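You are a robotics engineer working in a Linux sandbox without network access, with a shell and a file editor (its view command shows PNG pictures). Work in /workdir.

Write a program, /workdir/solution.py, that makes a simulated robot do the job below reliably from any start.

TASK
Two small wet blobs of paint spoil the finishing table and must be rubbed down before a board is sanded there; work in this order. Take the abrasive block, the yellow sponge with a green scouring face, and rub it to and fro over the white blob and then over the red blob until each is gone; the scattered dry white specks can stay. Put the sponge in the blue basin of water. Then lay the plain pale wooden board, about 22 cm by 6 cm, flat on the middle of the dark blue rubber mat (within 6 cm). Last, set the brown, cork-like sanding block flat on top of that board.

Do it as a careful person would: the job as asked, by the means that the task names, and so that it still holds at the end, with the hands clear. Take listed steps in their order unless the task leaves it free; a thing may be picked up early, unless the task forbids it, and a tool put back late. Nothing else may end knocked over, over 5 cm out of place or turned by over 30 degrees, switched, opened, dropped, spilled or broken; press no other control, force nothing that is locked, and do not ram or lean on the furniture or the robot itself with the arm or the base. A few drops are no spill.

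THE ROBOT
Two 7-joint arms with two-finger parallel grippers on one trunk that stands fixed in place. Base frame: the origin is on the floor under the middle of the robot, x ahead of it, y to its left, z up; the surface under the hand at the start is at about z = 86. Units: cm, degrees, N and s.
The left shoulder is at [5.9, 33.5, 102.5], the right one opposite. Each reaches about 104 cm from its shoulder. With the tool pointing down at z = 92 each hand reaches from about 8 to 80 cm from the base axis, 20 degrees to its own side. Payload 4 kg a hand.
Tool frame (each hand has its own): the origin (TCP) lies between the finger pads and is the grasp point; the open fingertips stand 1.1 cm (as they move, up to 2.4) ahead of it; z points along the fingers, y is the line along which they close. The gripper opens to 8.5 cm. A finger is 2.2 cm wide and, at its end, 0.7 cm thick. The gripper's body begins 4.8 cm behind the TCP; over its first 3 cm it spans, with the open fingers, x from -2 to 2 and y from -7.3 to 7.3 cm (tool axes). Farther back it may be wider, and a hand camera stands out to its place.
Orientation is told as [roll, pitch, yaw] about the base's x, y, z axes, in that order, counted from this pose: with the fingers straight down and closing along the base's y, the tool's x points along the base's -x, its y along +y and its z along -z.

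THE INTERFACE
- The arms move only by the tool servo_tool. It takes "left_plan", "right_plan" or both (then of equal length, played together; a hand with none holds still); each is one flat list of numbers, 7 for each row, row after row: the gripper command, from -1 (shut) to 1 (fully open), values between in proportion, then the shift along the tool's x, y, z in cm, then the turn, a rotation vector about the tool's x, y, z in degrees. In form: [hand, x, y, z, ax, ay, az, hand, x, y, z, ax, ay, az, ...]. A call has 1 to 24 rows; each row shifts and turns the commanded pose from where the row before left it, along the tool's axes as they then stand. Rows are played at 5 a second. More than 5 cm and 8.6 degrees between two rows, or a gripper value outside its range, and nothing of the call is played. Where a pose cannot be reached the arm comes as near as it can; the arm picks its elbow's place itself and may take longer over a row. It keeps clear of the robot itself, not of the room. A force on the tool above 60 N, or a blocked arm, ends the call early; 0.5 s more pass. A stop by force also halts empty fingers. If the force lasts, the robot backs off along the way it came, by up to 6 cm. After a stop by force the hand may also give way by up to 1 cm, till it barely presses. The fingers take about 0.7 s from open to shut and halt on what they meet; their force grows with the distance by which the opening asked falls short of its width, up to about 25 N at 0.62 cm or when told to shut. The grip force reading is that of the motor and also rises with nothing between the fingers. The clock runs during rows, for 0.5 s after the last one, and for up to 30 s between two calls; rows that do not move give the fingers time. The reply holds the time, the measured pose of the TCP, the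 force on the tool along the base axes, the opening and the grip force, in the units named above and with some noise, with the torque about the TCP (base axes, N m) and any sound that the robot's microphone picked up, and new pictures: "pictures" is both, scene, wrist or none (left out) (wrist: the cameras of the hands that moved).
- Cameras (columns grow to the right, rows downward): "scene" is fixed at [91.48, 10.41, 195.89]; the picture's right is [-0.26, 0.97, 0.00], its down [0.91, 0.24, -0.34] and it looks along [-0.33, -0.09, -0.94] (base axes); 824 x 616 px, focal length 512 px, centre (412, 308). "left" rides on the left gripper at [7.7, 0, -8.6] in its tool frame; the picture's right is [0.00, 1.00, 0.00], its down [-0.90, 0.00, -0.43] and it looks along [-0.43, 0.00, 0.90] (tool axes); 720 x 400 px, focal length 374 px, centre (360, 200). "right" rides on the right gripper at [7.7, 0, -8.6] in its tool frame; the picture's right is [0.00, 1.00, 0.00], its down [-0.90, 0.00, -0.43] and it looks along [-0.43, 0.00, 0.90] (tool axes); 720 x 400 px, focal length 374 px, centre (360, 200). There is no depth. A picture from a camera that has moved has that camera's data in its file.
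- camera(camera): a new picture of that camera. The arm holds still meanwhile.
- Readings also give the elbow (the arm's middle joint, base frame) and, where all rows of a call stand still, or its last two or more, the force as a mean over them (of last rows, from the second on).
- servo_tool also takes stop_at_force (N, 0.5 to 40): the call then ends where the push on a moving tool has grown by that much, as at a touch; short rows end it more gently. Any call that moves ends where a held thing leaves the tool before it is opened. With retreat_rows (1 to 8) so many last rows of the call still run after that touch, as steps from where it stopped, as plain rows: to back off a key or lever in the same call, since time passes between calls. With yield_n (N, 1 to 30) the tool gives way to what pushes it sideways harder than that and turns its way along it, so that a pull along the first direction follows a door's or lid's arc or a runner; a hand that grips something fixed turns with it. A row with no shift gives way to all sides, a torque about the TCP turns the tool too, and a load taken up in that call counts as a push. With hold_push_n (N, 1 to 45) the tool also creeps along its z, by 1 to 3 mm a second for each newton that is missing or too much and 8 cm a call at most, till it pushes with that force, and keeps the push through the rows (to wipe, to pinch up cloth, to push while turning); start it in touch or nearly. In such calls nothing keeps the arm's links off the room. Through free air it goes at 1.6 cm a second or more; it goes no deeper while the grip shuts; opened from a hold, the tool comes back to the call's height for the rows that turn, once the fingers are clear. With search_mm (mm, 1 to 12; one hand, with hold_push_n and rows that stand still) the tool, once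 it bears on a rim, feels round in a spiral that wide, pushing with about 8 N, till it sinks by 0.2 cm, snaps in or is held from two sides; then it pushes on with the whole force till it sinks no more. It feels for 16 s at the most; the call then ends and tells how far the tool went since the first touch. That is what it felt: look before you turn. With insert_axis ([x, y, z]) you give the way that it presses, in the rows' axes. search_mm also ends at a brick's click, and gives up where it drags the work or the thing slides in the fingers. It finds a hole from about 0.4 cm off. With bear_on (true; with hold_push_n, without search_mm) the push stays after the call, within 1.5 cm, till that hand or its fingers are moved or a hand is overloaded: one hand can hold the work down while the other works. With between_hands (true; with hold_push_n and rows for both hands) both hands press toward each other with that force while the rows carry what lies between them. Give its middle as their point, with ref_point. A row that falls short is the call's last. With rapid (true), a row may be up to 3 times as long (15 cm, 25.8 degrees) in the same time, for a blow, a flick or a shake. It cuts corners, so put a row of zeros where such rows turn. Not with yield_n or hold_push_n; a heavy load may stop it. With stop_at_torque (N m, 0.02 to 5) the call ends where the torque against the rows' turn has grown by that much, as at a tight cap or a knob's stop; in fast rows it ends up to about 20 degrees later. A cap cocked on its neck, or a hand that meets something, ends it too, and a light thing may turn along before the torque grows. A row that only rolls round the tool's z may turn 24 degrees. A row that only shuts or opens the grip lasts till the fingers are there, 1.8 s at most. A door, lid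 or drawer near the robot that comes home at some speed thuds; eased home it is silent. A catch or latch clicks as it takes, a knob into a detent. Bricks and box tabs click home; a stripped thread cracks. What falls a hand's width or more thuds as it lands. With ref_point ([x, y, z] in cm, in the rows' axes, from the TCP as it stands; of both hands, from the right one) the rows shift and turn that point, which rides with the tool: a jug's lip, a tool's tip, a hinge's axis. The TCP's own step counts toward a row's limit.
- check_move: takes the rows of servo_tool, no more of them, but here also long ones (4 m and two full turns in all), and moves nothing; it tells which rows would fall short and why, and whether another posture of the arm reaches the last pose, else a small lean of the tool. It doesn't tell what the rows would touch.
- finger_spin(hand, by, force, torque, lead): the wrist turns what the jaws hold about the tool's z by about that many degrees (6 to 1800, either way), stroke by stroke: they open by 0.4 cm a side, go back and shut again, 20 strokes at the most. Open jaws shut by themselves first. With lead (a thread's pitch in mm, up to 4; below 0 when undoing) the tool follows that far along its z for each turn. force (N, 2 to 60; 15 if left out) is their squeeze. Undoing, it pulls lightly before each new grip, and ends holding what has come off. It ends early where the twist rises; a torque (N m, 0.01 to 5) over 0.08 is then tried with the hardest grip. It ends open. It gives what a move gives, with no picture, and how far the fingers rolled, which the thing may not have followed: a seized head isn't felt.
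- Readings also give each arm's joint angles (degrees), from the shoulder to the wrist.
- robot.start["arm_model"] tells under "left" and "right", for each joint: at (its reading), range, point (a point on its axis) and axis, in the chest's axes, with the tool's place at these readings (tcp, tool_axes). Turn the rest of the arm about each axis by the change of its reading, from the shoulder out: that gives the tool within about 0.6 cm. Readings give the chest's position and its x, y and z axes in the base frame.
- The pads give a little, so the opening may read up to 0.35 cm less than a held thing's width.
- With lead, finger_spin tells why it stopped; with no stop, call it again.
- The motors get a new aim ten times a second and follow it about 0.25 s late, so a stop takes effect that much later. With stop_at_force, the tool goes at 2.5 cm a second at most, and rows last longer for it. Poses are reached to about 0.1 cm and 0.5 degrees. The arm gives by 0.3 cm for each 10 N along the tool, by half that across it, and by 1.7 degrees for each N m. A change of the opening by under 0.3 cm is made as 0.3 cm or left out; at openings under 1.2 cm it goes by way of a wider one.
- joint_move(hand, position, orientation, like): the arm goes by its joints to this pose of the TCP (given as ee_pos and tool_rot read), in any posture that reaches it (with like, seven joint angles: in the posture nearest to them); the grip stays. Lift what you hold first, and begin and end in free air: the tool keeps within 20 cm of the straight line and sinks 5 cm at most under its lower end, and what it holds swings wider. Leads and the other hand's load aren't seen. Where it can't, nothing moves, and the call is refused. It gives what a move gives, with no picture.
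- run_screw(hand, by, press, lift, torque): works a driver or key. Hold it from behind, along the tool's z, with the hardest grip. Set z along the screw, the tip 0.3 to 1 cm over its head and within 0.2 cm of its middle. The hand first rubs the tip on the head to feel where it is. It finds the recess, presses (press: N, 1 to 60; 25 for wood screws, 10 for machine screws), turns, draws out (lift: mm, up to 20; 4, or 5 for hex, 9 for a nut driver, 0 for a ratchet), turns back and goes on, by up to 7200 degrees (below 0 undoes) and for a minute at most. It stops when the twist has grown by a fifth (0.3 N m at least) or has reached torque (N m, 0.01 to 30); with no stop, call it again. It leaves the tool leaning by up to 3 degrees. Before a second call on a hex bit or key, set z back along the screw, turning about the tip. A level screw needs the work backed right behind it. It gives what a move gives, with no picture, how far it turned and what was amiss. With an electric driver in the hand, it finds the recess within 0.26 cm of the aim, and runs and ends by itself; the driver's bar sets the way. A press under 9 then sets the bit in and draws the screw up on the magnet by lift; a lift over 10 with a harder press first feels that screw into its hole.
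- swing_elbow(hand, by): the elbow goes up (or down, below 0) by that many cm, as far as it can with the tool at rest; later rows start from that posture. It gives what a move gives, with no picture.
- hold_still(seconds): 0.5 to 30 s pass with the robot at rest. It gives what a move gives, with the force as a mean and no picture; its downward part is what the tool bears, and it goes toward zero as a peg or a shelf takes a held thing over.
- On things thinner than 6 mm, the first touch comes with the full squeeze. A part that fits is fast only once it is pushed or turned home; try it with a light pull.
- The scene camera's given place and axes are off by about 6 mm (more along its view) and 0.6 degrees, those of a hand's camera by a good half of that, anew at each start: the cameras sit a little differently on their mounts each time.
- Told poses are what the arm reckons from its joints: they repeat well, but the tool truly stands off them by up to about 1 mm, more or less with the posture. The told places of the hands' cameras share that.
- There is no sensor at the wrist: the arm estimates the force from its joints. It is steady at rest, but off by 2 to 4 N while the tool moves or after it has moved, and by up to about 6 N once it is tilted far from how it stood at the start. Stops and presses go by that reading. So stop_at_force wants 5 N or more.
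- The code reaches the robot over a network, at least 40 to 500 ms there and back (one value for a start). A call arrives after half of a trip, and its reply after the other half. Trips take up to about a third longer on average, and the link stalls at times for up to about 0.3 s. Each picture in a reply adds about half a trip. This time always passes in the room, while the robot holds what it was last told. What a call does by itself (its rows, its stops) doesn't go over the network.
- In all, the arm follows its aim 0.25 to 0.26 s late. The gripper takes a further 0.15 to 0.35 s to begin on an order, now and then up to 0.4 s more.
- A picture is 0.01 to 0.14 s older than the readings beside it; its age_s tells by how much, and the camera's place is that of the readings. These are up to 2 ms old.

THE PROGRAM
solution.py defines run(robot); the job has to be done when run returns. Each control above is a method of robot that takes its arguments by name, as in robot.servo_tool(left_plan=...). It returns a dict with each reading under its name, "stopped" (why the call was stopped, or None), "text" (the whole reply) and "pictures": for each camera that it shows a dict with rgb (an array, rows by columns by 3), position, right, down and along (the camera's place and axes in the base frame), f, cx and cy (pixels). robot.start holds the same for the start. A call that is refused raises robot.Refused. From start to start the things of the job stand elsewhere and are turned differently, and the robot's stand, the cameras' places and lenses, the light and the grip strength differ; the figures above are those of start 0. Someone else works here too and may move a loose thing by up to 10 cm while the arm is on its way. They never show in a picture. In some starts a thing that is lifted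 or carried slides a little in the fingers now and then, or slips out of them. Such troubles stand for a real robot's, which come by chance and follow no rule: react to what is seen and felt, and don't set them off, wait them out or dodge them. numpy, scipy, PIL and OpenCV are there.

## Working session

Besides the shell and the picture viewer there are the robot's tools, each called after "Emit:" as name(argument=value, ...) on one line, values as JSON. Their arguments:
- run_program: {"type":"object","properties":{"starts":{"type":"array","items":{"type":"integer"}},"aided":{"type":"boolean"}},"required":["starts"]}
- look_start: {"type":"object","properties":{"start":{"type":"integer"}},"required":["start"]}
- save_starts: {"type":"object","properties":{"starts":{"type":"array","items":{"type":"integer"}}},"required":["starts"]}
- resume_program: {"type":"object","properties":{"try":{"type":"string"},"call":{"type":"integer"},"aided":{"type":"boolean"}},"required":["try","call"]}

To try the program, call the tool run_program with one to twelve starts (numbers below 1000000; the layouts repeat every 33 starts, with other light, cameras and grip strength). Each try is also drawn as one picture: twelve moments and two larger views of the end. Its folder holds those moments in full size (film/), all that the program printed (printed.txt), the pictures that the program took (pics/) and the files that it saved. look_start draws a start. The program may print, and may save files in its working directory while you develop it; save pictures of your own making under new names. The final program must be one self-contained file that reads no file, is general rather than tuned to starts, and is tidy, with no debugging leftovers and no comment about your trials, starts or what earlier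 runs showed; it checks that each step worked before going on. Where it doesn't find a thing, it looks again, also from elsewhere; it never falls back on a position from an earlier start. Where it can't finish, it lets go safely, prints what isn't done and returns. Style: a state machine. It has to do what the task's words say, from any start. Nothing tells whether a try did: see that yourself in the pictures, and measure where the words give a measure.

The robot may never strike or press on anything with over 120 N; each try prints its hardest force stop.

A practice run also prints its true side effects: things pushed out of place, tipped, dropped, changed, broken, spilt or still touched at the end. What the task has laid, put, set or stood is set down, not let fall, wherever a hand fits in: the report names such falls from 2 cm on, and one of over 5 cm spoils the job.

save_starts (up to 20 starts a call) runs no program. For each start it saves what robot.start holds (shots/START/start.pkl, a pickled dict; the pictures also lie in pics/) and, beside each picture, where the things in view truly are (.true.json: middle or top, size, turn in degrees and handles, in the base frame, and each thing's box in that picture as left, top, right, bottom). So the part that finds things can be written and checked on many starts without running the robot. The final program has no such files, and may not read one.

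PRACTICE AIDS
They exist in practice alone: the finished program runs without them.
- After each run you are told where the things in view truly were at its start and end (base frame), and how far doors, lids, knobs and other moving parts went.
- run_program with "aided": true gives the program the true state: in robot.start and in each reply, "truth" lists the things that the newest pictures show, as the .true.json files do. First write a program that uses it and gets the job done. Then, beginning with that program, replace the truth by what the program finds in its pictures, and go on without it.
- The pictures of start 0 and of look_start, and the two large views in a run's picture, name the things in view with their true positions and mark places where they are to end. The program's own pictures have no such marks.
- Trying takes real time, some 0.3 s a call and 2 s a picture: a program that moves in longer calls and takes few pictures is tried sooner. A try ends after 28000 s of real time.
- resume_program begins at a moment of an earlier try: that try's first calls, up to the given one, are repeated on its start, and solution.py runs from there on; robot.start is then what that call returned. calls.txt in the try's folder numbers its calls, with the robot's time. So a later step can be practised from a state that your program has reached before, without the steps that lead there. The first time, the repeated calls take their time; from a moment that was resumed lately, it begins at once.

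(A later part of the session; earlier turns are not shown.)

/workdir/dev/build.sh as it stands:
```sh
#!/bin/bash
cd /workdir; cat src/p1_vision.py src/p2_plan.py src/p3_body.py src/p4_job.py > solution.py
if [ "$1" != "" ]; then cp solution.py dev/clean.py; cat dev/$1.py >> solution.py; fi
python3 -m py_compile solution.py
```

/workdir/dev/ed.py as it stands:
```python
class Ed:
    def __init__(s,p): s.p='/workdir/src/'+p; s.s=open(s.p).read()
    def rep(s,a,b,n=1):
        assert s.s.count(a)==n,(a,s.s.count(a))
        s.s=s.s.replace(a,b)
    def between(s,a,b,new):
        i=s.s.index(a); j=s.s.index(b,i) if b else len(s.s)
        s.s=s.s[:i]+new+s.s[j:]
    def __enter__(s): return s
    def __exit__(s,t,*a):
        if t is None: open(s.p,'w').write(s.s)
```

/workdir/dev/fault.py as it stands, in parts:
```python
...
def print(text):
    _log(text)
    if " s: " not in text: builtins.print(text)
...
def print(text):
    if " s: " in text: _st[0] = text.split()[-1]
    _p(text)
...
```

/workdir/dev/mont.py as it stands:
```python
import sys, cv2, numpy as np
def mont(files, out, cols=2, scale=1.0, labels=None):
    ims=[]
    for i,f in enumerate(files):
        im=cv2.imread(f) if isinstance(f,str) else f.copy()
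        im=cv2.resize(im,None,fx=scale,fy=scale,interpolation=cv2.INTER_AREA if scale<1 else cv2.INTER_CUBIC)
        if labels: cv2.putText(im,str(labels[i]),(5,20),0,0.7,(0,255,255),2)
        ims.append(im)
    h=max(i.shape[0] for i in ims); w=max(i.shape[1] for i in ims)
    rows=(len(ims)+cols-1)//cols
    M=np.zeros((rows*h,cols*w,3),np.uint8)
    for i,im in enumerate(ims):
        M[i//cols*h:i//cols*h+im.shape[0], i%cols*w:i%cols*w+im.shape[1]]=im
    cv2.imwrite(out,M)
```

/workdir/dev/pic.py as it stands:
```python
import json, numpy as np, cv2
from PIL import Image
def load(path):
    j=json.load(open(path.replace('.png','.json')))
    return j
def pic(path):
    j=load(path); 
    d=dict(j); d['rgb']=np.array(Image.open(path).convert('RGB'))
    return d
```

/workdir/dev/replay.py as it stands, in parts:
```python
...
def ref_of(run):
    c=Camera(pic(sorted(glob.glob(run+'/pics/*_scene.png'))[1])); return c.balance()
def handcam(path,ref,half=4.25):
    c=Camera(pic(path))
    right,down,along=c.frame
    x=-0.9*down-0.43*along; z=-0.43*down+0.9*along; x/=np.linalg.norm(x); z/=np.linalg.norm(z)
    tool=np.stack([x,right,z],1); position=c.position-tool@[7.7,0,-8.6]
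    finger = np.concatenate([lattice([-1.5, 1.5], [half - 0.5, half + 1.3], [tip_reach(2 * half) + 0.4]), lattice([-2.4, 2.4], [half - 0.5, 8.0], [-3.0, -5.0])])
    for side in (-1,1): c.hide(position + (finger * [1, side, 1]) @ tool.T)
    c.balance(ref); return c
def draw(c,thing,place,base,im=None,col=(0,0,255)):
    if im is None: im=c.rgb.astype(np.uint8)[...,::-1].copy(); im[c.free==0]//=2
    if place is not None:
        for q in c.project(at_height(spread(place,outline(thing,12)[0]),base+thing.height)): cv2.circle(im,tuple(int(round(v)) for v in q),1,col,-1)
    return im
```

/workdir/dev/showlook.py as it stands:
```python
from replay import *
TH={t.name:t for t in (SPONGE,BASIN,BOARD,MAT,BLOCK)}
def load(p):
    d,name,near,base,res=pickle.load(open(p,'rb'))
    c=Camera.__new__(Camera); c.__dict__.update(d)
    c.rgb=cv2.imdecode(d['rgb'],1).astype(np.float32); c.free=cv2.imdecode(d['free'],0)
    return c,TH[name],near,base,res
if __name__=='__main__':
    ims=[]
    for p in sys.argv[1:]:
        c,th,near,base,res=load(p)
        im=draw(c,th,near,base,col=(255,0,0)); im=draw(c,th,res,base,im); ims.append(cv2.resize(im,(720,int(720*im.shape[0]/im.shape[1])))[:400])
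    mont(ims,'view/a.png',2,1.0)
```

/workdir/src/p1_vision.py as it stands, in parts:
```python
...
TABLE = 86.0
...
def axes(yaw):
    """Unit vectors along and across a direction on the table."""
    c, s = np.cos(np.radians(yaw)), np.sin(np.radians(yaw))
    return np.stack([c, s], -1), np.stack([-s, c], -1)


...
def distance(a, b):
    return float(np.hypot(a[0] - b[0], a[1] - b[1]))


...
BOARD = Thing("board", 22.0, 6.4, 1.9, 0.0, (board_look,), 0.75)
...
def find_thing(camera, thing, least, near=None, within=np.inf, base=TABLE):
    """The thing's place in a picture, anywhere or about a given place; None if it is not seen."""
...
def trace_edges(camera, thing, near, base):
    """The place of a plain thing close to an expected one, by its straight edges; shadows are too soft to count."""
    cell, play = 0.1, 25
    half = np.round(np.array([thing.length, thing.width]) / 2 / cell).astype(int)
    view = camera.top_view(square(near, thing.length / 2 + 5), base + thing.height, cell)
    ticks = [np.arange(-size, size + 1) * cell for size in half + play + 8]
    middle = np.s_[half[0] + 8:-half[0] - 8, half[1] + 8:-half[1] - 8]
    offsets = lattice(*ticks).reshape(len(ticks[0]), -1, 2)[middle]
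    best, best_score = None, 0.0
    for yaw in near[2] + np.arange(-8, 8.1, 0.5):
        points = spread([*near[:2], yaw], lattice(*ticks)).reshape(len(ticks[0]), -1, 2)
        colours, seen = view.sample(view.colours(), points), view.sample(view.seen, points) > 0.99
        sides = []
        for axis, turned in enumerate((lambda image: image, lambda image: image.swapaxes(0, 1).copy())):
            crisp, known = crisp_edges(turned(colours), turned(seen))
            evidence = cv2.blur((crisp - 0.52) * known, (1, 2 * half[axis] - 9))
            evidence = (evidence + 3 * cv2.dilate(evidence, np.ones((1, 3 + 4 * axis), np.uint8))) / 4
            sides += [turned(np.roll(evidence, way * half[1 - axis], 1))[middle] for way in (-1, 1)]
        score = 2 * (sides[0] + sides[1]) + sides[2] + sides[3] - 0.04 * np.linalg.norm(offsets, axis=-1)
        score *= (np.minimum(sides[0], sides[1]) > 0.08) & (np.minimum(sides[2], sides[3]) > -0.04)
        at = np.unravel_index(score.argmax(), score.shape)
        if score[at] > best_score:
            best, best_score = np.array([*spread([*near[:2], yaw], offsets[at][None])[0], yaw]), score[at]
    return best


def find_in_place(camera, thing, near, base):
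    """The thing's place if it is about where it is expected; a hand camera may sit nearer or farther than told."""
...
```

View /workdir/view/a.png

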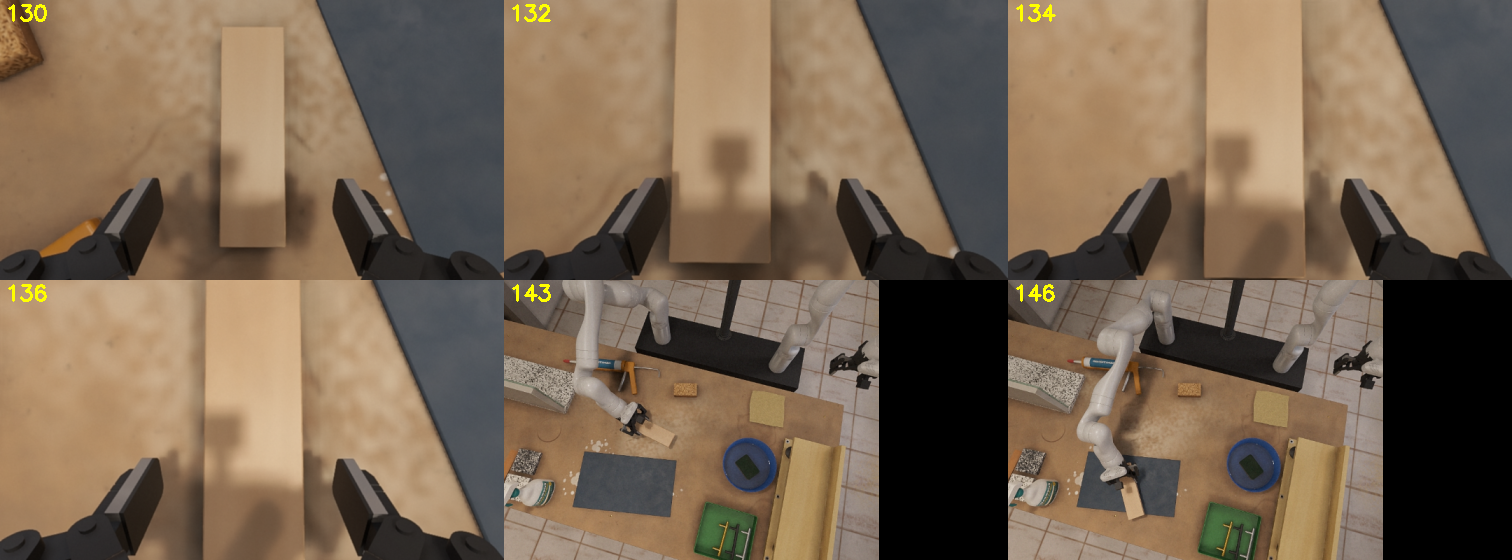

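```bash
cd /workdir && cat > dev/t18.py <<'E'
from replay import *
run='runs/022_start105'; ref=ref_of(run)
near=np.array([63.7,-26.5,79.2]); ims=[]
for n in ('130','132','134','136'):
    c=handcam(f'{run}/pics/{n}_right.png',ref)
    r=find_in_place(c,BOARD,near,TABLE); r0=trace_edges(c,BOARD,near,TABLE)
    print(n,'cam',c.position,'near',near,'->',r,r0,'outline fit',find_thing(c,BOARD,0.5,near,14.0))
    ims.append(draw(c,BOARD,r,TABLE,draw(c,BOARD,near,TABLE,col=(255,0,0))))
    if r is not None: near=r
mont(ims,'view/a.png',2,0.9)
E
python3 dev/t18.py
```

```text
130 cam [ 63.03 -28.68 112.88] near [ 63.7 -26.5  79.2] -> [ 63.64 -26.28  79.2 ] [ 63.64 -26.28  79.2 ] outline fit [ 64.29 -22.    79.87]
132 cam [ 63.77 -24.1  103.94] near [ 63.64 -26.28  79.2 ] -> [ 61.58 -24.85  78.7 ] [ 61.58 -24.85  78.7 ] outline fit [ 63.19 -15.88  78.89]
134 cam [ 62.08 -22.73 103.96] near [ 61.58 -24.85  78.7 ] -> [ 61.7  -23.76  78.7 ] [ 61.7  -23.76  78.7 ] outline fit [ 63.28 -14.5   79.44]
136 cam [ 61.84 -21.6  103.95] near [ 61.7  -23.76  78.7 ] -> [ 61.88 -22.77  79.2 ] [ 61.88 -22.77  79.2 ] outline fit [ 63.44 -13.38  79.65]
```

View /workdir/view/a.png

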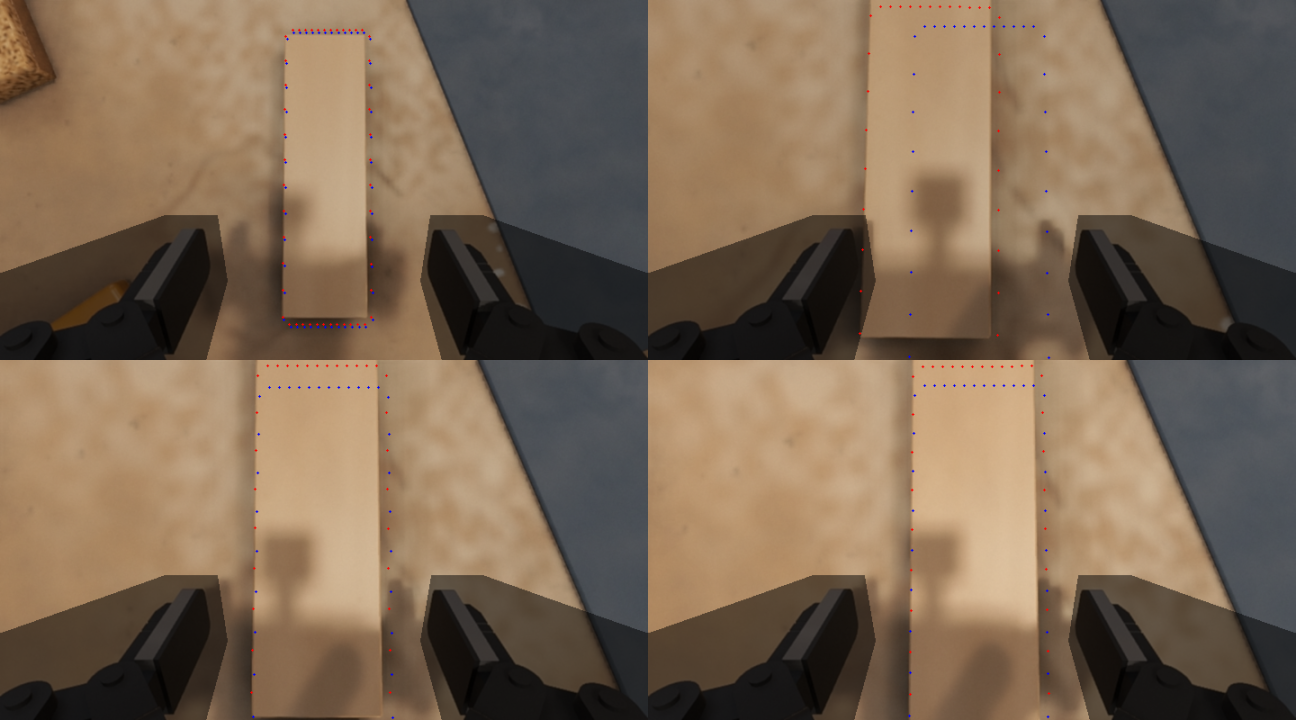

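```bash
cd /workdir && cat > /tmp/e.py <<'E'
import sys; sys.path.insert(0,'dev')
from ed import Ed
with Ed('p1_vision.py') as e:
    e.rep('''        score *= (np.minimum(sides[0], sides[1]) > 0.08) & (np.minimum(sides[2], sides[3]) > -0.04)
''','''        score *= (np.min(sides[:2], 0) > 0.08) & (np.min(sides[2:], 0) > -0.04) & (np.max(sides[2:], 0) > 0.04)
''')
E
python3 /tmp/e.py && dev/build.sh && python3 dev/t18.py | cut -c1-130 && cat > dev/t19.py <<'E'
from showlook import *
from multiprocessing import Pool
def one(p):
    c,th,near,base,res=load(p)
    if not c.is_close or res is None: return None
    r=find_in_place(c,th,near,base)
    out=[np.nan if r is None else distance(r,res)]
    for d in (-7,-4.5,4.5,7):
        n=res+[*(d*axes(res[2])[0]),0]; r=find_in_place(c,th,n,base)
        out.append(np.nan if r is None else distance(r,res))
    return p,out
if __name__=='__main__':
    cv2.setNumThreads(1)
    ps=sorted(glob.glob('runs/01[3-9]_*/look_*board.pkl')+glob.glob('runs/02*/look_*board.pkl'))
    R=[r for r in Pool(2).imap(one,ps) if r]
    A=np.array([r[1] for r in R]); print(len(A),'lost',[r[0][5:] for r in R if np.isnan(r[1][0])],'max',np.nanmax(A[:,0]))
    print('false accepts when expected place is off lengthwise',(A[:,1:]>1.5).sum(0))
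E
python3 dev/t19.py
```

```text
130 cam [ 63.03 -28.68 112.88] near [ 63.7 -26.5  79.2] -> [ 63.64 -26.28  79.2 ] [ 63.64 -26.28  79.2 ] outline fit [ 64.29 -22. 
132 cam [ 63.77 -24.1  103.94] near [ 63.64 -26.28  79.2 ] -> None None outline fit [ 63.19 -15.88  78.89]
134 cam [ 62.08 -22.73 103.96] near [ 63.64 -26.28  79.2 ] -> None None outline fit [ 63.27 -14.59  79.43]
136 cam [ 61.84 -21.6  103.95] near [ 63.64 -26.28  79.2 ] -> None None outline fit [ 63.44 -13.49  79.42]
149 lost ['013_start14/look_114_board.pkl', '013_start28/look_110_board.pkl', '014_start15/look_105_board.pkl', '015_start19/look_102_board.pkl', '015_start19/look_104_board.pkl', '016_start61/look_156_board.pkl', '017_start47/look_125_board.pkl', '021_start47/look_138_board.pkl'] max 0.3999999999999993
false accepts when expected place is off lengthwise [ 6  4 25 36]
```

```bash
cd /workdir && cat > dev/t20.py <<'E'
from showlook import *
ims=[]
for p in ['013_start14/look_114','013_start28/look_110','014_start15/look_105','015_start19/look_102','016_start61/look_156','021_start47/look_138']:
    c,th,near,base,res=load('runs/'+p+'_board.pkl'); ims.append(draw(c,th,res,base))
k=0
for p in sorted(glob.glob('runs/015_*/look_*board.pkl')):
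    c,th,near,base,res=load(p)
    if not c.is_close or res is None: continue
    r=find_in_place(c,th,res+[*(7*axes(res[2])[0]),0],base)
    if r is not None and distance(r,res)>1.5:
        ims.append(draw(c,th,r,base)); k+=1
        if k==6: break
mont(ims,'view/a.png',3,0.62)
E
python3 dev/t20.py
```

```text
(no output)
```

View /workdir/view/a.png

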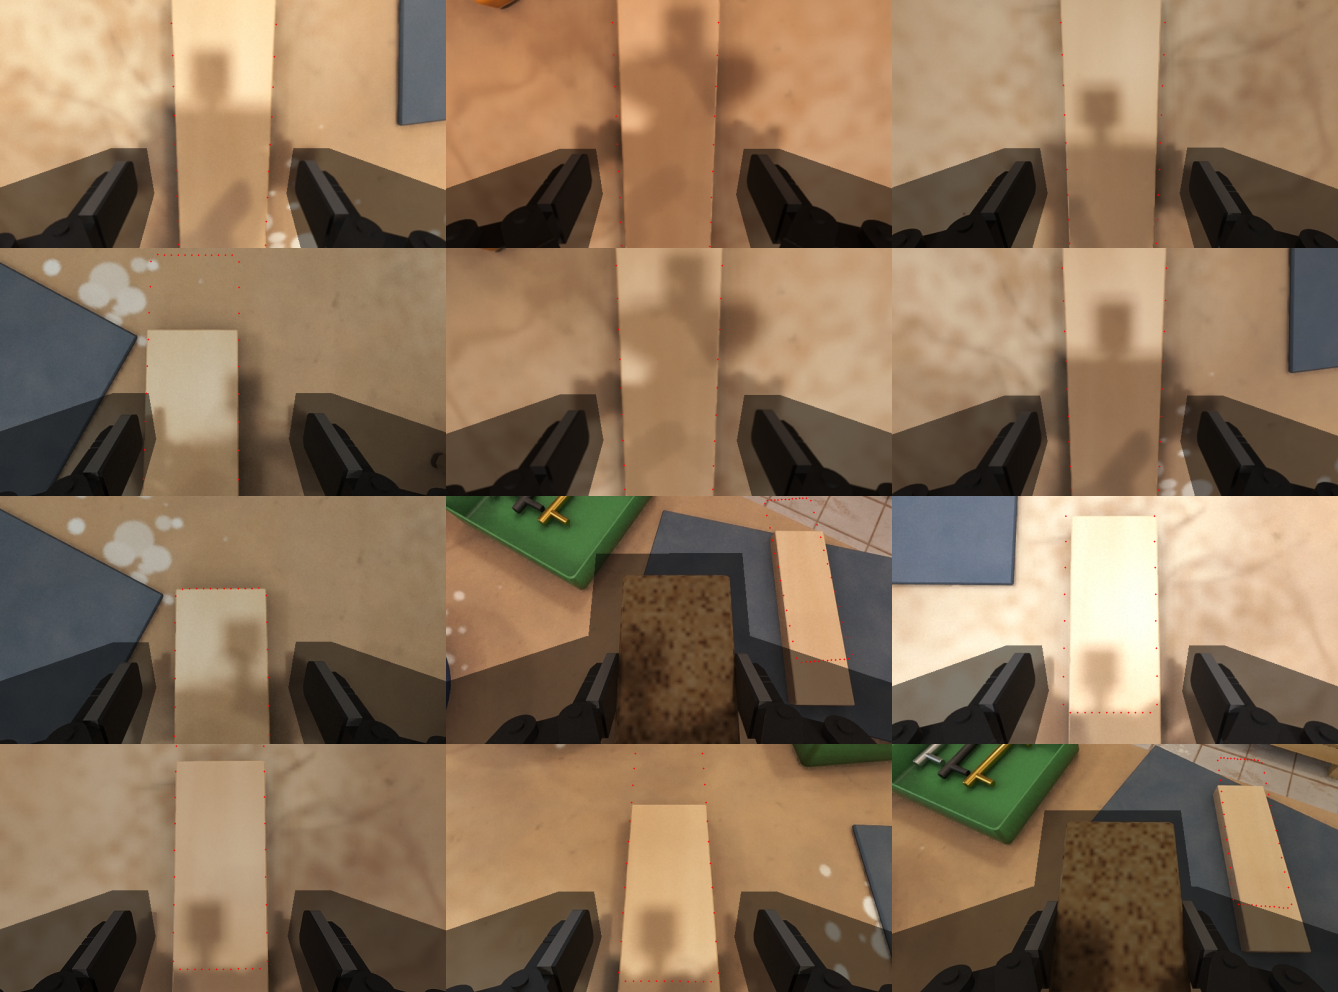

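```bash
cd /workdir && wc -l src/*.py solution.py && cat src/p1_vision.py
```

```text
   457 src/p1_vision.py
   287 src/p2_plan.py
   193 src/p3_body.py
   673 src/p4_job.py
  1610 solution.py
  3220 total
"""Rub two paint blobs away with a sponge, put the sponge in the basin, lay a board on the
mat and set a sanding block on the board.  Units: cm, degrees, N, in the base frame.

A *place* is (x, y, yaw) of a thing that lies flat.  A tool *pose* is (x, y, z, heading, tilt):
the hand camera's side faces `heading`, and the fingers lean that way by `tilt`.
"""
from collections import Counter, namedtuple
from copy import copy
from functools import partial

import cv2
import numpy as np
from scipy.spatial.transform import Rotation

TABLE = 86.0
HANDS = ("left", "right")
WORK_AREA = (12.0, 122.0, -70.0, 70.0)
TABLE_COLOUR = np.array([4.93, 0.25, -0.31])


class Trouble(Exception):
    """A step did not work; the state machine decides what follows."""


def wrap(angle, period=360.0):
    return (angle + period / 2) % period - period / 2


def axes(yaw):
    """Unit vectors along and across a direction on the table."""
    c, s = np.cos(np.radians(yaw)), np.sin(np.radians(yaw))
    return np.stack([c, s], -1), np.stack([-s, c], -1)


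def spread(place, local):
    """Points given along and across one or many places, as table points."""
    place = np.asarray(place, float)[..., None, :]
    along, across = axes(place[..., 2])
    return place[..., :2] + local[:, :1] * along + local[:, 1:2] * across


def lattice(*values):
    return np.stack(np.meshgrid(*values, indexing="ij"), -1).reshape(-1, len(values))


def at_height(xy, z):
    xy = np.asarray(xy, float)
    return np.concatenate([xy, np.broadcast_to(z, xy.shape[:-1])[..., None]], -1)


def distance(a, b):
    return float(np.hypot(a[0] - b[0], a[1] - b[1]))


def square(middle, half):
    return middle[0] - half, middle[0] + half, middle[1] - half, middle[1] + half


def ramp(value, zero, one):
    return np.clip((value - zero) / (one - zero), 0, 1)


# ---------------------------------------------------------------- seeing

class Camera:
    """One picture, and the part of it that the robot and its load leave free."""

    def __init__(self, picture):
        self.rgb = np.asarray(picture["rgb"], np.float32)
        self.position = np.asarray(picture["position"], float)
        self.frame = np.array([picture["right"], picture["down"], picture["along"]], float)
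        self.focal = picture["f"]
        self.centre = np.array([picture["cx"], picture["cy"]], float) - 0.5
        self.free = np.ones(self.rgb.shape[:2], np.uint8)
        self.tone = np.zeros(3, np.float32)
        self.is_close = self.position[2] < TABLE + 60

    def project(self, points):
        local = (points - self.position) @ self.frame.T
        return self.centre + self.focal * local[..., :2] / np.maximum(local[..., 2:], 0.5)

    def nearer(self, by):
        """The same picture, taken to be from a little farther along the view."""
        twin = copy(self)
        twin.position = self.position + by * self.frame[2]
        return twin

    def hide(self, points):
        hull = cv2.convexHull(np.round(self.project(points)).astype(np.int32))
        cv2.fillConvexPoly(self.free, hull, 0)

    def top_view(self, area, z, cell):
        return TopView(self, area, z, cell)

    def guess_tone(self):
        """A first correction for any brightness and colour cast: the warmer part of what is near is table."""
        view = self.top_view((28, 75, -30, 30), TABLE, 0.5)
        colours, tint = view.colours()[view.seen], (view.red - view.blue)[view.seen]
        if len(tint) < 300:
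            return self.tone
        return (TABLE_COLOUR - np.median(colours[tint >= np.percentile(tint, 30)], axis=0)).astype(np.float32)

    def balance(self, reference=None):
        """Evens out brightness and colour cast by the bare table, as a reference view shows it if given."""
        view = self.top_view((22, 105, -50, 50), TABLE, 0.5)
        bare, wanted = view.seen & view.brown(0.1) & (view.clipped == 0), TABLE_COLOUR
        if reference is not None:
            bare &= reference.seen & reference.brown()
            wanted = reference.colours()[bare]
        if bare.sum() > 150:
            change = np.median(wanted - view.colours()[bare], axis=0)
            self.tone = self.tone + change.astype(np.float32)
        return self.top_view((22, 105, -50, 50), TABLE, 0.5)


class TopView:
    """A picture redrawn from straight above on the level z, in logarithmic colour."""

    def __init__(self, camera, area, z, cell):
        self.origin, self.cell = np.array([area[0], area[2]]), cell
        self.eye = camera.position - [0, 0, z]
        xs, ys = np.arange(area[0], area[1], cell), np.arange(area[2], area[3], cell)
        self.xy = lattice(xs, ys).reshape(len(xs), len(ys), 2)
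        pixels = camera.project(at_height(self.xy, z)).astype(np.float32)
        self.seen = cv2.remap(camera.free, pixels, None, cv2.INTER_NEAREST) > 0
        rgb = cv2.remap(camera.rgb, pixels, None, cv2.INTER_LINEAR, borderMode=cv2.BORDER_REPLICATE)
        red, green, blue = cv2.split(np.log(rgb + 4))
        self.light, self.red, self.blue = np.array([green, red - green, blue - green]) + camera.tone[:, None, None]
        # Warm colours clip in red first; what is cut off there is judged from the lack of blue.
        self.clipped = ramp(rgb[..., 0], 245, 253)
        self.red += self.clipped * np.maximum(np.minimum(-0.78 * self.blue, 0.33) - self.red, 0)

    def colours(self):
        return np.stack([self.light, self.red, self.blue], -1)

    def smooth(self, image, sigma):
        return cv2.GaussianBlur(image.astype(np.float32), (0, 0), sigma / self.cell)

    def sample(self, image, xy):
        """The image's values at table points; zero outside the view."""
        index = ((xy - self.origin) / self.cell)[..., ::-1].astype(np.float32)
        flat = index.reshape(-1, 2)
        padded = np.concatenate([flat, np.zeros((-len(flat) % 1024, 2), np.float32)])
        values = cv2.remap(image.astype(np.float32), padded.reshape(-1, 1024, 2), None, cv2.INTER_LINEAR)
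        return values.reshape(len(padded), -1)[:len(flat)].reshape(index.shape[:-1] + image.shape[2:])

    def disc(self, radius):
        size = 2 * max(1, round(radius / self.cell)) + 1
        return cv2.getStructuringElement(cv2.MORPH_ELLIPSE, (size, size))

    def background(self, image, size):
        """The local median of an image, over what is in view."""
        typical = np.median(image[self.seen]) if self.seen.any() else 0.0
        coded = np.clip(np.where(self.seen, image - typical, 0) * 120 + 128.5, 0, 255).astype(np.uint8)
        return (cv2.medianBlur(coded, 2 * round(size / self.cell / 2) + 1) - 128.0) / 120 + typical

    def brown(self, slack=0.0):
        """Where the colour is that of the table top, lit or shaded."""
        red, blue = self.smooth(self.red, 0.2), self.smooth(self.blue, 0.2)
        return (abs(red - 0.235) < 0.145 + slack) & (abs(blue + 0.3) < 0.18 + slack) & (red + blue > -0.2)


# Each look gives two images: how much a point is like the thing, and a measure that drops
# by about one across the thing's outline.

def green_look(view):
    like = ramp(view.red, 0.0, -0.3) * ramp(view.blue, -0.1, -0.25)
    return like, like


def soaked_look(view):
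    like = ramp(view.red, 0.05, -0.1) * ramp(view.blue, -0.1, -0.2) * ramp(view.light, 4.45, 4.2)
    return like, like


def yellow_look(view):
    like = ramp(view.blue, -0.5, -0.75) * ramp(view.red, 0.36, 0.28) * ramp(view.red, -0.1, 0.0)
    return like, like


def basin_look(view):
    like = ramp(view.blue - view.red, 0.15, 0.4) * ramp(view.blue, 0.05, 0.2)
    return view.smooth(ramp(view.blue - view.red, 0.05, 0.25), 1.0), like


def mat_look(view):
    tint = view.blue - view.red
    like = ramp(tint, -0.25, -0.08) * ramp(tint, 0.45, 0.3) * ramp(view.red, -0.25, -0.15)
    like *= ramp(view.light, 5.1, 4.9) * ramp(view.light, 3.5, 3.9)
    bridged = cv2.morphologyEx(view.smooth(like, 1.0), cv2.MORPH_CLOSE, view.disc(7.0))
    return bridged, like


def grain(view):
    fine = np.abs(view.light - view.smooth(view.light, 0.35))
    return cv2.medianBlur(view.smooth(fine, 0.2), 5)


def board_look(view):
    red, blue = view.smooth(view.red, 0.15), view.smooth(view.blue, 0.15)
    pale = ramp(red, 0.04, 0.09) * ramp(red, 0.36, 0.29) * ramp(red + blue, -0.24, -0.17)
    pale = np.maximum(pale * ramp(blue, -0.08, -0.14), view.clipped * ramp(blue, -0.22, -0.14))
    return pale * ramp(view.light, 4.5, 4.85), (view.light + view.blue * 0.5 * pale) / 0.14 - 3 * (1 - pale)


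def cork_look(view):
    red, blue = view.smooth(view.red, 0.25), view.smooth(view.blue, 0.25)
    tan = ramp(red - blue, 0.5, 0.64) * ramp(red, 0.52, 0.42) * ramp(red, 0.12, 0.2)
    return tan * ramp(grain(view), 0.018, 0.04), np.clip(view.red - view.blue, 0.3, 0.9) / 0.2


# `sure` is the quality of fit from which a find counts wherever it lies.
Thing = namedtuple("Thing", "name length width height corner looks sure", defaults=((), 1.0))
SPONGE = Thing("sponge", 9.4, 6.3, 3.2, 0.8, (green_look, soaked_look, yellow_look), 0.58)
BASIN = Thing("basin", 22.2, 22.2, 8.1, 11.1, (basin_look,), 0.45)
BOARD = Thing("board", 22.0, 6.4, 1.9, 0.0, (board_look,), 0.75)
MAT = Thing("mat", 42.0, 24.0, 0.4, 0.0, (mat_look,), 0.42)
BLOCK = Thing("sanding block", 11.0, 6.2, 3.0, 0.0, (cork_look,), 0.5)
SIDES_LIKE_TOP = (cork_look, yellow_look)


def gap_to(thing, place, xy):
    """Signed distance of table points from the thing's outline."""
    along, across = axes(place[2])
    offset = xy - np.asarray(place[:2])
    u = np.abs(offset @ along) - thing.length / 2 + thing.corner
    v = np.abs(offset @ across) - thing.width / 2 + thing.corner
    return np.hypot(np.maximum(u, 0), np.maximum(v, 0)) + np.minimum(np.maximum(u, v), 0) - thing.corner


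def is_round(thing):
    return 2 * thing.corner >= thing.width


def box_corners(thing, place, base, margin=0.0):
    signs = lattice([-1, 1], [-1, 1])
    xy = spread(place, signs * [thing.length / 2 + margin, thing.width / 2 + margin])
    return np.concatenate([at_height(xy, base - margin), at_height(xy, base + thing.height + margin)])


def outline(thing, count):
    """Points of the outline and their outward normals, `count` on each of four sides."""
    if is_round(thing):
        normals = axes((np.arange(4 * count) + 0.5) * 90 / count - 45)[0]
        return normals * thing.corner, normals
    half = np.array([thing.length, thing.width]) / 2
    normals = np.repeat([[1.0, 0], [0, 1], [-1, 0], [0, -1]], count, axis=0)
    slide = np.tile(np.linspace(-1, 1, count), 4)[:, None] * np.abs(normals[:, ::-1])
    return normals * half + slide * (half - thing.corner - 0.5), normals


class OutlineFit:
    """Fits a thing's known top face to a top view."""

    def __init__(self, view, thing, look):
        self.view, self.thing = view, thing
        self.like, self.measure = look(view)
        self.depth = thing.height if look in SIDES_LIKE_TOP else 0.0
        self.inner = lattice(np.linspace(-0.36, 0.36, 6) * thing.length,
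                             np.linspace(-0.3, 0.3, 3) * thing.width)

    def mean_seen(self, values, seen):
        return (values * seen).sum(-1) / np.maximum(seen.sum(-1), 1)

    def fill(self, places):
        points = spread(places, self.inner)
        seen = self.view.sample(self.view.seen, points) > 0.99
        enough = seen.mean(-1) > (0.1 if is_round(self.thing) else 0.3)
        return self.mean_seen(self.view.sample(self.like, points), seen) * enough

    def contrast(self, places, reach, count):
        """Contrast across each of the four sides, and the share of each that is in view."""
        view = self.view
        points, normals = outline(self.thing, count)
        edge = spread(places, points)
        outward = spread(places, points + reach * normals) - edge
        to_foot = (view.eye[:2] - edge) * self.depth / (view.eye[2] + self.depth)
        edge += to_foot * ((to_foot * outward).sum(-1, keepdims=True) > 0)
        inside, outside = edge - outward, edge + outward
        measure = view.smooth(self.measure, reach / 2)
        drop = np.tanh(1.5 * (view.sample(measure, inside) - view.sample(measure, outside)))
        seen = np.minimum(view.sample(view.seen, inside), view.sample(view.seen, outside)) > 0.99
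        drop, seen = drop.reshape(-1, 4, count), seen.reshape(-1, 4, count)
        return self.mean_seen(drop, seen), seen.mean(-1)

    def quality(self, places, reach, count=7):
        drop, seen = self.contrast(places, reach, count)
        counted = seen > 0.25
        fixed = counted.sum(-1) >= (2 if is_round(self.thing) else 3)
        weakest = np.where(counted, drop, 1).min(-1)
        score = (0.65 * self.mean_seen(drop, counted) + 0.35 * weakest) * (0.7 + 0.3 * seen.mean(-1))
        return score * fixed * ramp(self.fill(places), 0.25, 0.7)

    def sharpen(self, place, step):
        """Climbs to the place at which the outline is sharpest."""
        lever = np.degrees(2 / self.thing.length)
        moves = lattice(*[np.arange(-2, 3) / 2] * 3) * [1, 1, lever]
        while step > self.view.cell / 4:
            places = place + moves * step
            drop, seen = self.contrast(places, max(step, 1.5 * self.view.cell), 16)
            place = places[np.argmax((drop * np.minimum(seen, 0.5)).sum(-1))]
            step *= 0.6
        return place

    def best(self, near=None, within=np.inf):
        """The best place, anywhere or near a given one, and its quality."""
        view, thing = self.view, self.thing
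        step = min(thing.width / 7, 2.0)
        stride = max(1, round(step / view.cell))
        core = view.smooth(self.like * view.seen + 0.5 * ~view.seen, thing.width / 5)
        centres = view.xy[::stride, ::stride][core[::stride, ::stride] > 0.4]
        if near is not None:
            centres = centres[np.linalg.norm(centres - near[:2], axis=1) < within]
        if not len(centres):
            return None, 0.0
        turns = 1 if is_round(thing) else int(1.1 * thing.length / step) + 4
        found = []
        for yaw in np.arange(turns) * 180 / turns:
            places = at_height(centres, yaw)
            score = self.quality(places, step)
            found.append((score.max(), places[score.argmax()]))
        found.sort(key=lambda entry: -entry[0])
        places = np.array([self.sharpen(place, step) for _, place in found[:3]])
        score = self.quality(places, max(0.6, step / 2), 12)
        return places[score.argmax()], float(score.max())


def find_thing(camera, thing, least, near=None, within=np.inf, base=TABLE):
    """The thing's place in a picture, anywhere or about a given place; None if it is not seen."""
    area, cell = WORK_AREA, 0.25
    if near is not None:
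        area, cell = square(near, within + thing.length / 2 + 2), 0.15
    view = camera.top_view(area, base + thing.height, cell if thing.width < 10 else 0.4)
    for look in thing.looks:
        place, quality = OutlineFit(view, thing, look).best(near, within)
        if quality > least:
            return place
    return None


def crisp_edges(colours, seen):
    """How crisp a step lies between the columns of an image, from 0 to 1; and where that is known."""
    across = np.array([[0.3, 0, 0, -0.5, -0.5, 0, 0.5, 0.5, 0, 0, -0.3]], np.float32)
    step = np.linalg.norm(cv2.blur(cv2.filter2D(colours, -1, across), (1, 15)), axis=-1)
    return step / (step + 0.025), cv2.erode(seen.astype(np.uint8), np.ones((15, 11), np.uint8))


def trace_edges(camera, thing, near, base):
    """The place of a plain thing close to an expected one, by its straight edges; shadows are too soft to count."""
    cell, play = 0.1, 25
    half = np.round(np.array([thing.length, thing.width]) / 2 / cell).astype(int)
    view = camera.top_view(square(near, thing.length / 2 + 5), base + thing.height, cell)
    ticks = [np.arange(-size, size + 1) * cell for size in half + play + 8]
    middle = np.s_[half[0] + 8:-half[0] - 8, half[1] + 8:-half[1] - 8]
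    offsets = lattice(*ticks).reshape(len(ticks[0]), -1, 2)[middle]
    best, best_score = None, 0.0
    for yaw in near[2] + np.arange(-8, 8.1, 0.5):
        points = spread([*near[:2], yaw], lattice(*ticks)).reshape(len(ticks[0]), -1, 2)
        colours, seen = view.sample(view.colours(), points), view.sample(view.seen, points) > 0.99
        sides = []
        for axis, turned in enumerate((lambda image: image, lambda image: image.swapaxes(0, 1).copy())):
            crisp, known = crisp_edges(turned(colours), turned(seen))
            evidence = cv2.blur((crisp - 0.52) * known, (1, 2 * half[axis] - 9))
            evidence = (evidence + 3 * cv2.dilate(evidence, np.ones((1, 3 + 4 * axis), np.uint8))) / 4
            sides += [turned(np.roll(evidence, way * half[1 - axis], 1))[middle] for way in (-1, 1)]
        score = 2 * (sides[0] + sides[1]) + sides[2] + sides[3] - 0.04 * np.linalg.norm(offsets, axis=-1)
        score *= (np.min(sides[:2], 0) > 0.08) & (np.min(sides[2:], 0) > -0.04) & (np.max(sides[2:], 0) > 0.04)
        at = np.unravel_index(score.argmax(), score.shape)
        if score[at] > best_score:
            best, best_score = np.array([*spread([*near[:2], yaw], offsets[at][None])[0], yaw]), score[at]
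    return best


def find_in_place(camera, thing, near, base):
    """The thing's place if it is about where it is expected; a hand camera may sit nearer or farther than told."""
    for twin in map(camera.nearer, (0.0, 1.1, -1.1) if camera.is_close else (0.0,)):
        if thing is BOARD and camera.is_close:
            place = trace_edges(twin, thing, near, base)
        else:
            place = find_thing(twin, thing, 0.55, near, 2.5, base)
        if place is not None:
            return place
    return None


def white_paint(view, size):
    """Where the table is whiter than it is within `size` round about."""
    tint = view.red - view.blue
    paler = view.background(tint, size) - tint
    brighter = view.light - view.background(view.light, size)
    not_blue = (tint > -0.15) | (view.clipped > 0.5)
    return view.seen & (paler > 0.15) & (brighter > 0.0) & (paler + brighter > 0.27) & not_blue


def red_paint(view, size):
    """Where the table is redder than it is within `size` round about."""
    redder = view.red - view.background(view.red, size)
    bluer = view.blue - view.background(view.blue, size)
    return view.seen & (redder > 0.17) & (redder + 2 * bluer > 0.15)


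PAINTS = {"white": white_paint, "red": red_paint}


def find_blob(camera, paint, near=None, within=5.0):
    """The middle of a wet blob: a plump patch of paint, alone on bare table."""
    area, cell = (WORK_AREA, 0.2) if near is None else (square(near, within + 10), 0.1)
    view = camera.top_view(area, TABLE, cell)
    mask = cv2.morphologyEx(paint(view, 14).astype(np.uint8), cv2.MORPH_CLOSE, view.disc(0.2))
    labels = cv2.connectedComponents(cv2.morphologyEx(mask, cv2.MORPH_OPEN, view.disc(0.2)))[1]
    bare = (view.brown() | (view.clipped > 0.5)) & (mask == 0)
    best, best_score = None, 0.4
    for contour in cv2.findContours(mask, cv2.RETR_EXTERNAL, cv2.CHAIN_APPROX_SIMPLE)[0]:
        hull = cv2.convexHull(contour)
        narrow, wide = sorted(np.array(cv2.minAreaRect(hull)[1]) * cell + cell)
        if narrow < 2.0 or wide > 8.0:
            continue
        patch = cv2.fillConvexPoly(np.zeros_like(mask), hull, 1)
        middle = view.xy[patch > 0].mean(0)
        rim, ring, round_about = (cv2.dilate(patch, view.disc(r)) > 0 for r in (0.6, 2.2, 5.0))
        if near is not None and distance(middle, near) > within or not view.seen[rim].all():
            continue
        specks = np.count_nonzero(np.unique(labels[round_about & ~rim]))
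        score = (bare[ring & ~rim & view.seen].mean() ** 4 * ramp(narrow, 1.9, 3.2)
                 * ramp(narrow / wide, 0.3, 0.55) / (1 + 0.3 * specks))
        if paint is white_paint:
            tint = np.median((view.red - view.blue)[patch > 0])
            glare_on_red = red_paint(view, 14)[rim].mean() > 0.04
            score *= ramp(mask[patch > 0].mean(), 0.6, 0.88) * ramp(tint, 0.38, 0.26) * (not glare_on_red)
        if score > best_score:
            best, best_score = middle, score
    return best


def paint_left(camera, paint, middle):
    """Table points about `middle` that carry the paint; None if the spot is hidden."""
    view = camera.top_view(square(middle, 13), TABLE, 0.07)
    radius = np.linalg.norm(view.xy - middle, axis=-1)
    if view.seen[radius < 3].mean() < 0.9:
        return None
    mask = paint(view, 9)
    solid = cv2.blur(mask.astype(np.float32), (3, 3)) > 0.4
    return view.xy[mask & solid & (radius < 11)]


def blob_and_specks(camera, paint, near=None):
    """A blob's middle, and the points of its colour that lie well outside it; None if it is not seen."""
    middle = find_blob(camera, paint, near)
    points = None if middle is None else paint_left(camera, paint, middle)
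    return None if points is None else (middle, points[np.linalg.norm(points - middle, axis=1) > 4.5])


def sponge_in_basin(camera, basin):
    view = camera.top_view(square(basin, 11), TABLE + 4, 0.25)
    inside = view.seen & (gap_to(BASIN, basin, view.xy) < -2.5)
    sponge = (view.smooth(view.blue, 0.3) < -0.1) & (view.smooth(view.red, 0.3) < 0.2)
    return (inside & sponge).sum() * view.cell ** 2 > 15
```

```bash
cd /workdir && cat dev/t18.py; echo ------; cat dev/t19.py; echo ------; cat dev/t20.py; echo -----; cat dev/build.sh; cat dev/ed.py
```

```text
from replay import *
run='runs/022_start105'; ref=ref_of(run)
near=np.array([63.7,-26.5,79.2]); ims=[]
for n in ('130','132','134','136'):
    c=handcam(f'{run}/pics/{n}_right.png',ref)
    r=find_in_place(c,BOARD,near,TABLE); r0=trace_edges(c,BOARD,near,TABLE)
    print(n,'cam',c.position,'near',near,'->',r,r0,'outline fit',find_thing(c,BOARD,0.5,near,14.0))
    ims.append(draw(c,BOARD,r,TABLE,draw(c,BOARD,near,TABLE,col=(255,0,0))))
    if r is not None: near=r
mont(ims,'view/a.png',2,0.9)
------
from showlook import *
from multiprocessing import Pool
def one(p):
    c,th,near,base,res=load(p)
    if not c.is_close or res is None: return None
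    r=find_in_place(c,th,near,base)
    out=[np.nan if r is None else distance(r,res)]
    for d in (-7,-4.5,4.5,7):
        n=res+[*(d*axes(res[2])[0]),0]; r=find_in_place(c,th,n,base)
        out.append(np.nan if r is None else distance(r,res))
    return p,out
if __name__=='__main__':
    cv2.setNumThreads(1)
    ps=sorted(glob.glob('runs/01[3-9]_*/look_*board.pkl')+glob.glob('runs/02*/look_*board.pkl'))
    R=[r for r in Pool(2).imap(one,ps) if r]
    A=np.array([r[1] for r in R]); print(len(A),'lost',[r[0][5:] for r in R if np.isnan(r[1][0])],'max',np.nanmax(A[:,0]))
    print('false accepts when expected place is off lengthwise',(A[:,1:]>1.5).sum(0))
------
from showlook import *
ims=[]
for p in ['013_start14/look_114','013_start28/look_110','014_start15/look_105','015_start19/look_102','016_start61/look_156','021_start47/look_138']:
    c,th,near,base,res=load('runs/'+p+'_board.pkl'); ims.append(draw(c,th,res,base))
k=0
for p in sorted(glob.glob('runs/015_*/look_*board.pkl')):
    c,th,near,base,res=load(p)
    if not c.is_close or res is None: continue
    r=find_in_place(c,th,res+[*(7*axes(res[2])[0]),0],base)
    if r is not None and distance(r,res)>1.5:
        ims.append(draw(c,th,r,base)); k+=1
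        if k==6: break
mont(ims,'view/a.png',3,0.62)
-----
#!/bin/bash
cd /workdir; cat src/p1_vision.py src/p2_plan.py src/p3_body.py src/p4_job.py > solution.py
if [ "$1" != "" ]; then cp solution.py dev/clean.py; cat dev/$1.py >> solution.py; fi
python3 -m py_compile solution.py
class Ed:
    def __init__(s,p): s.p='/workdir/src/'+p; s.s=open(s.p).read()
    def rep(s,a,b,n=1):
        assert s.s.count(a)==n,(a,s.s.count(a))
        s.s=s.s.replace(a,b)
    def between(s,a,b,new):
        i=s.s.index(a); j=s.s.index(b,i) if b else len(s.s)
        s.s=s.s[:i]+new+s.s[j:]
    def __enter__(s): return s
    def __exit__(s,t,*a):
        if t is None: open(s.p,'w').write(s.s)
```

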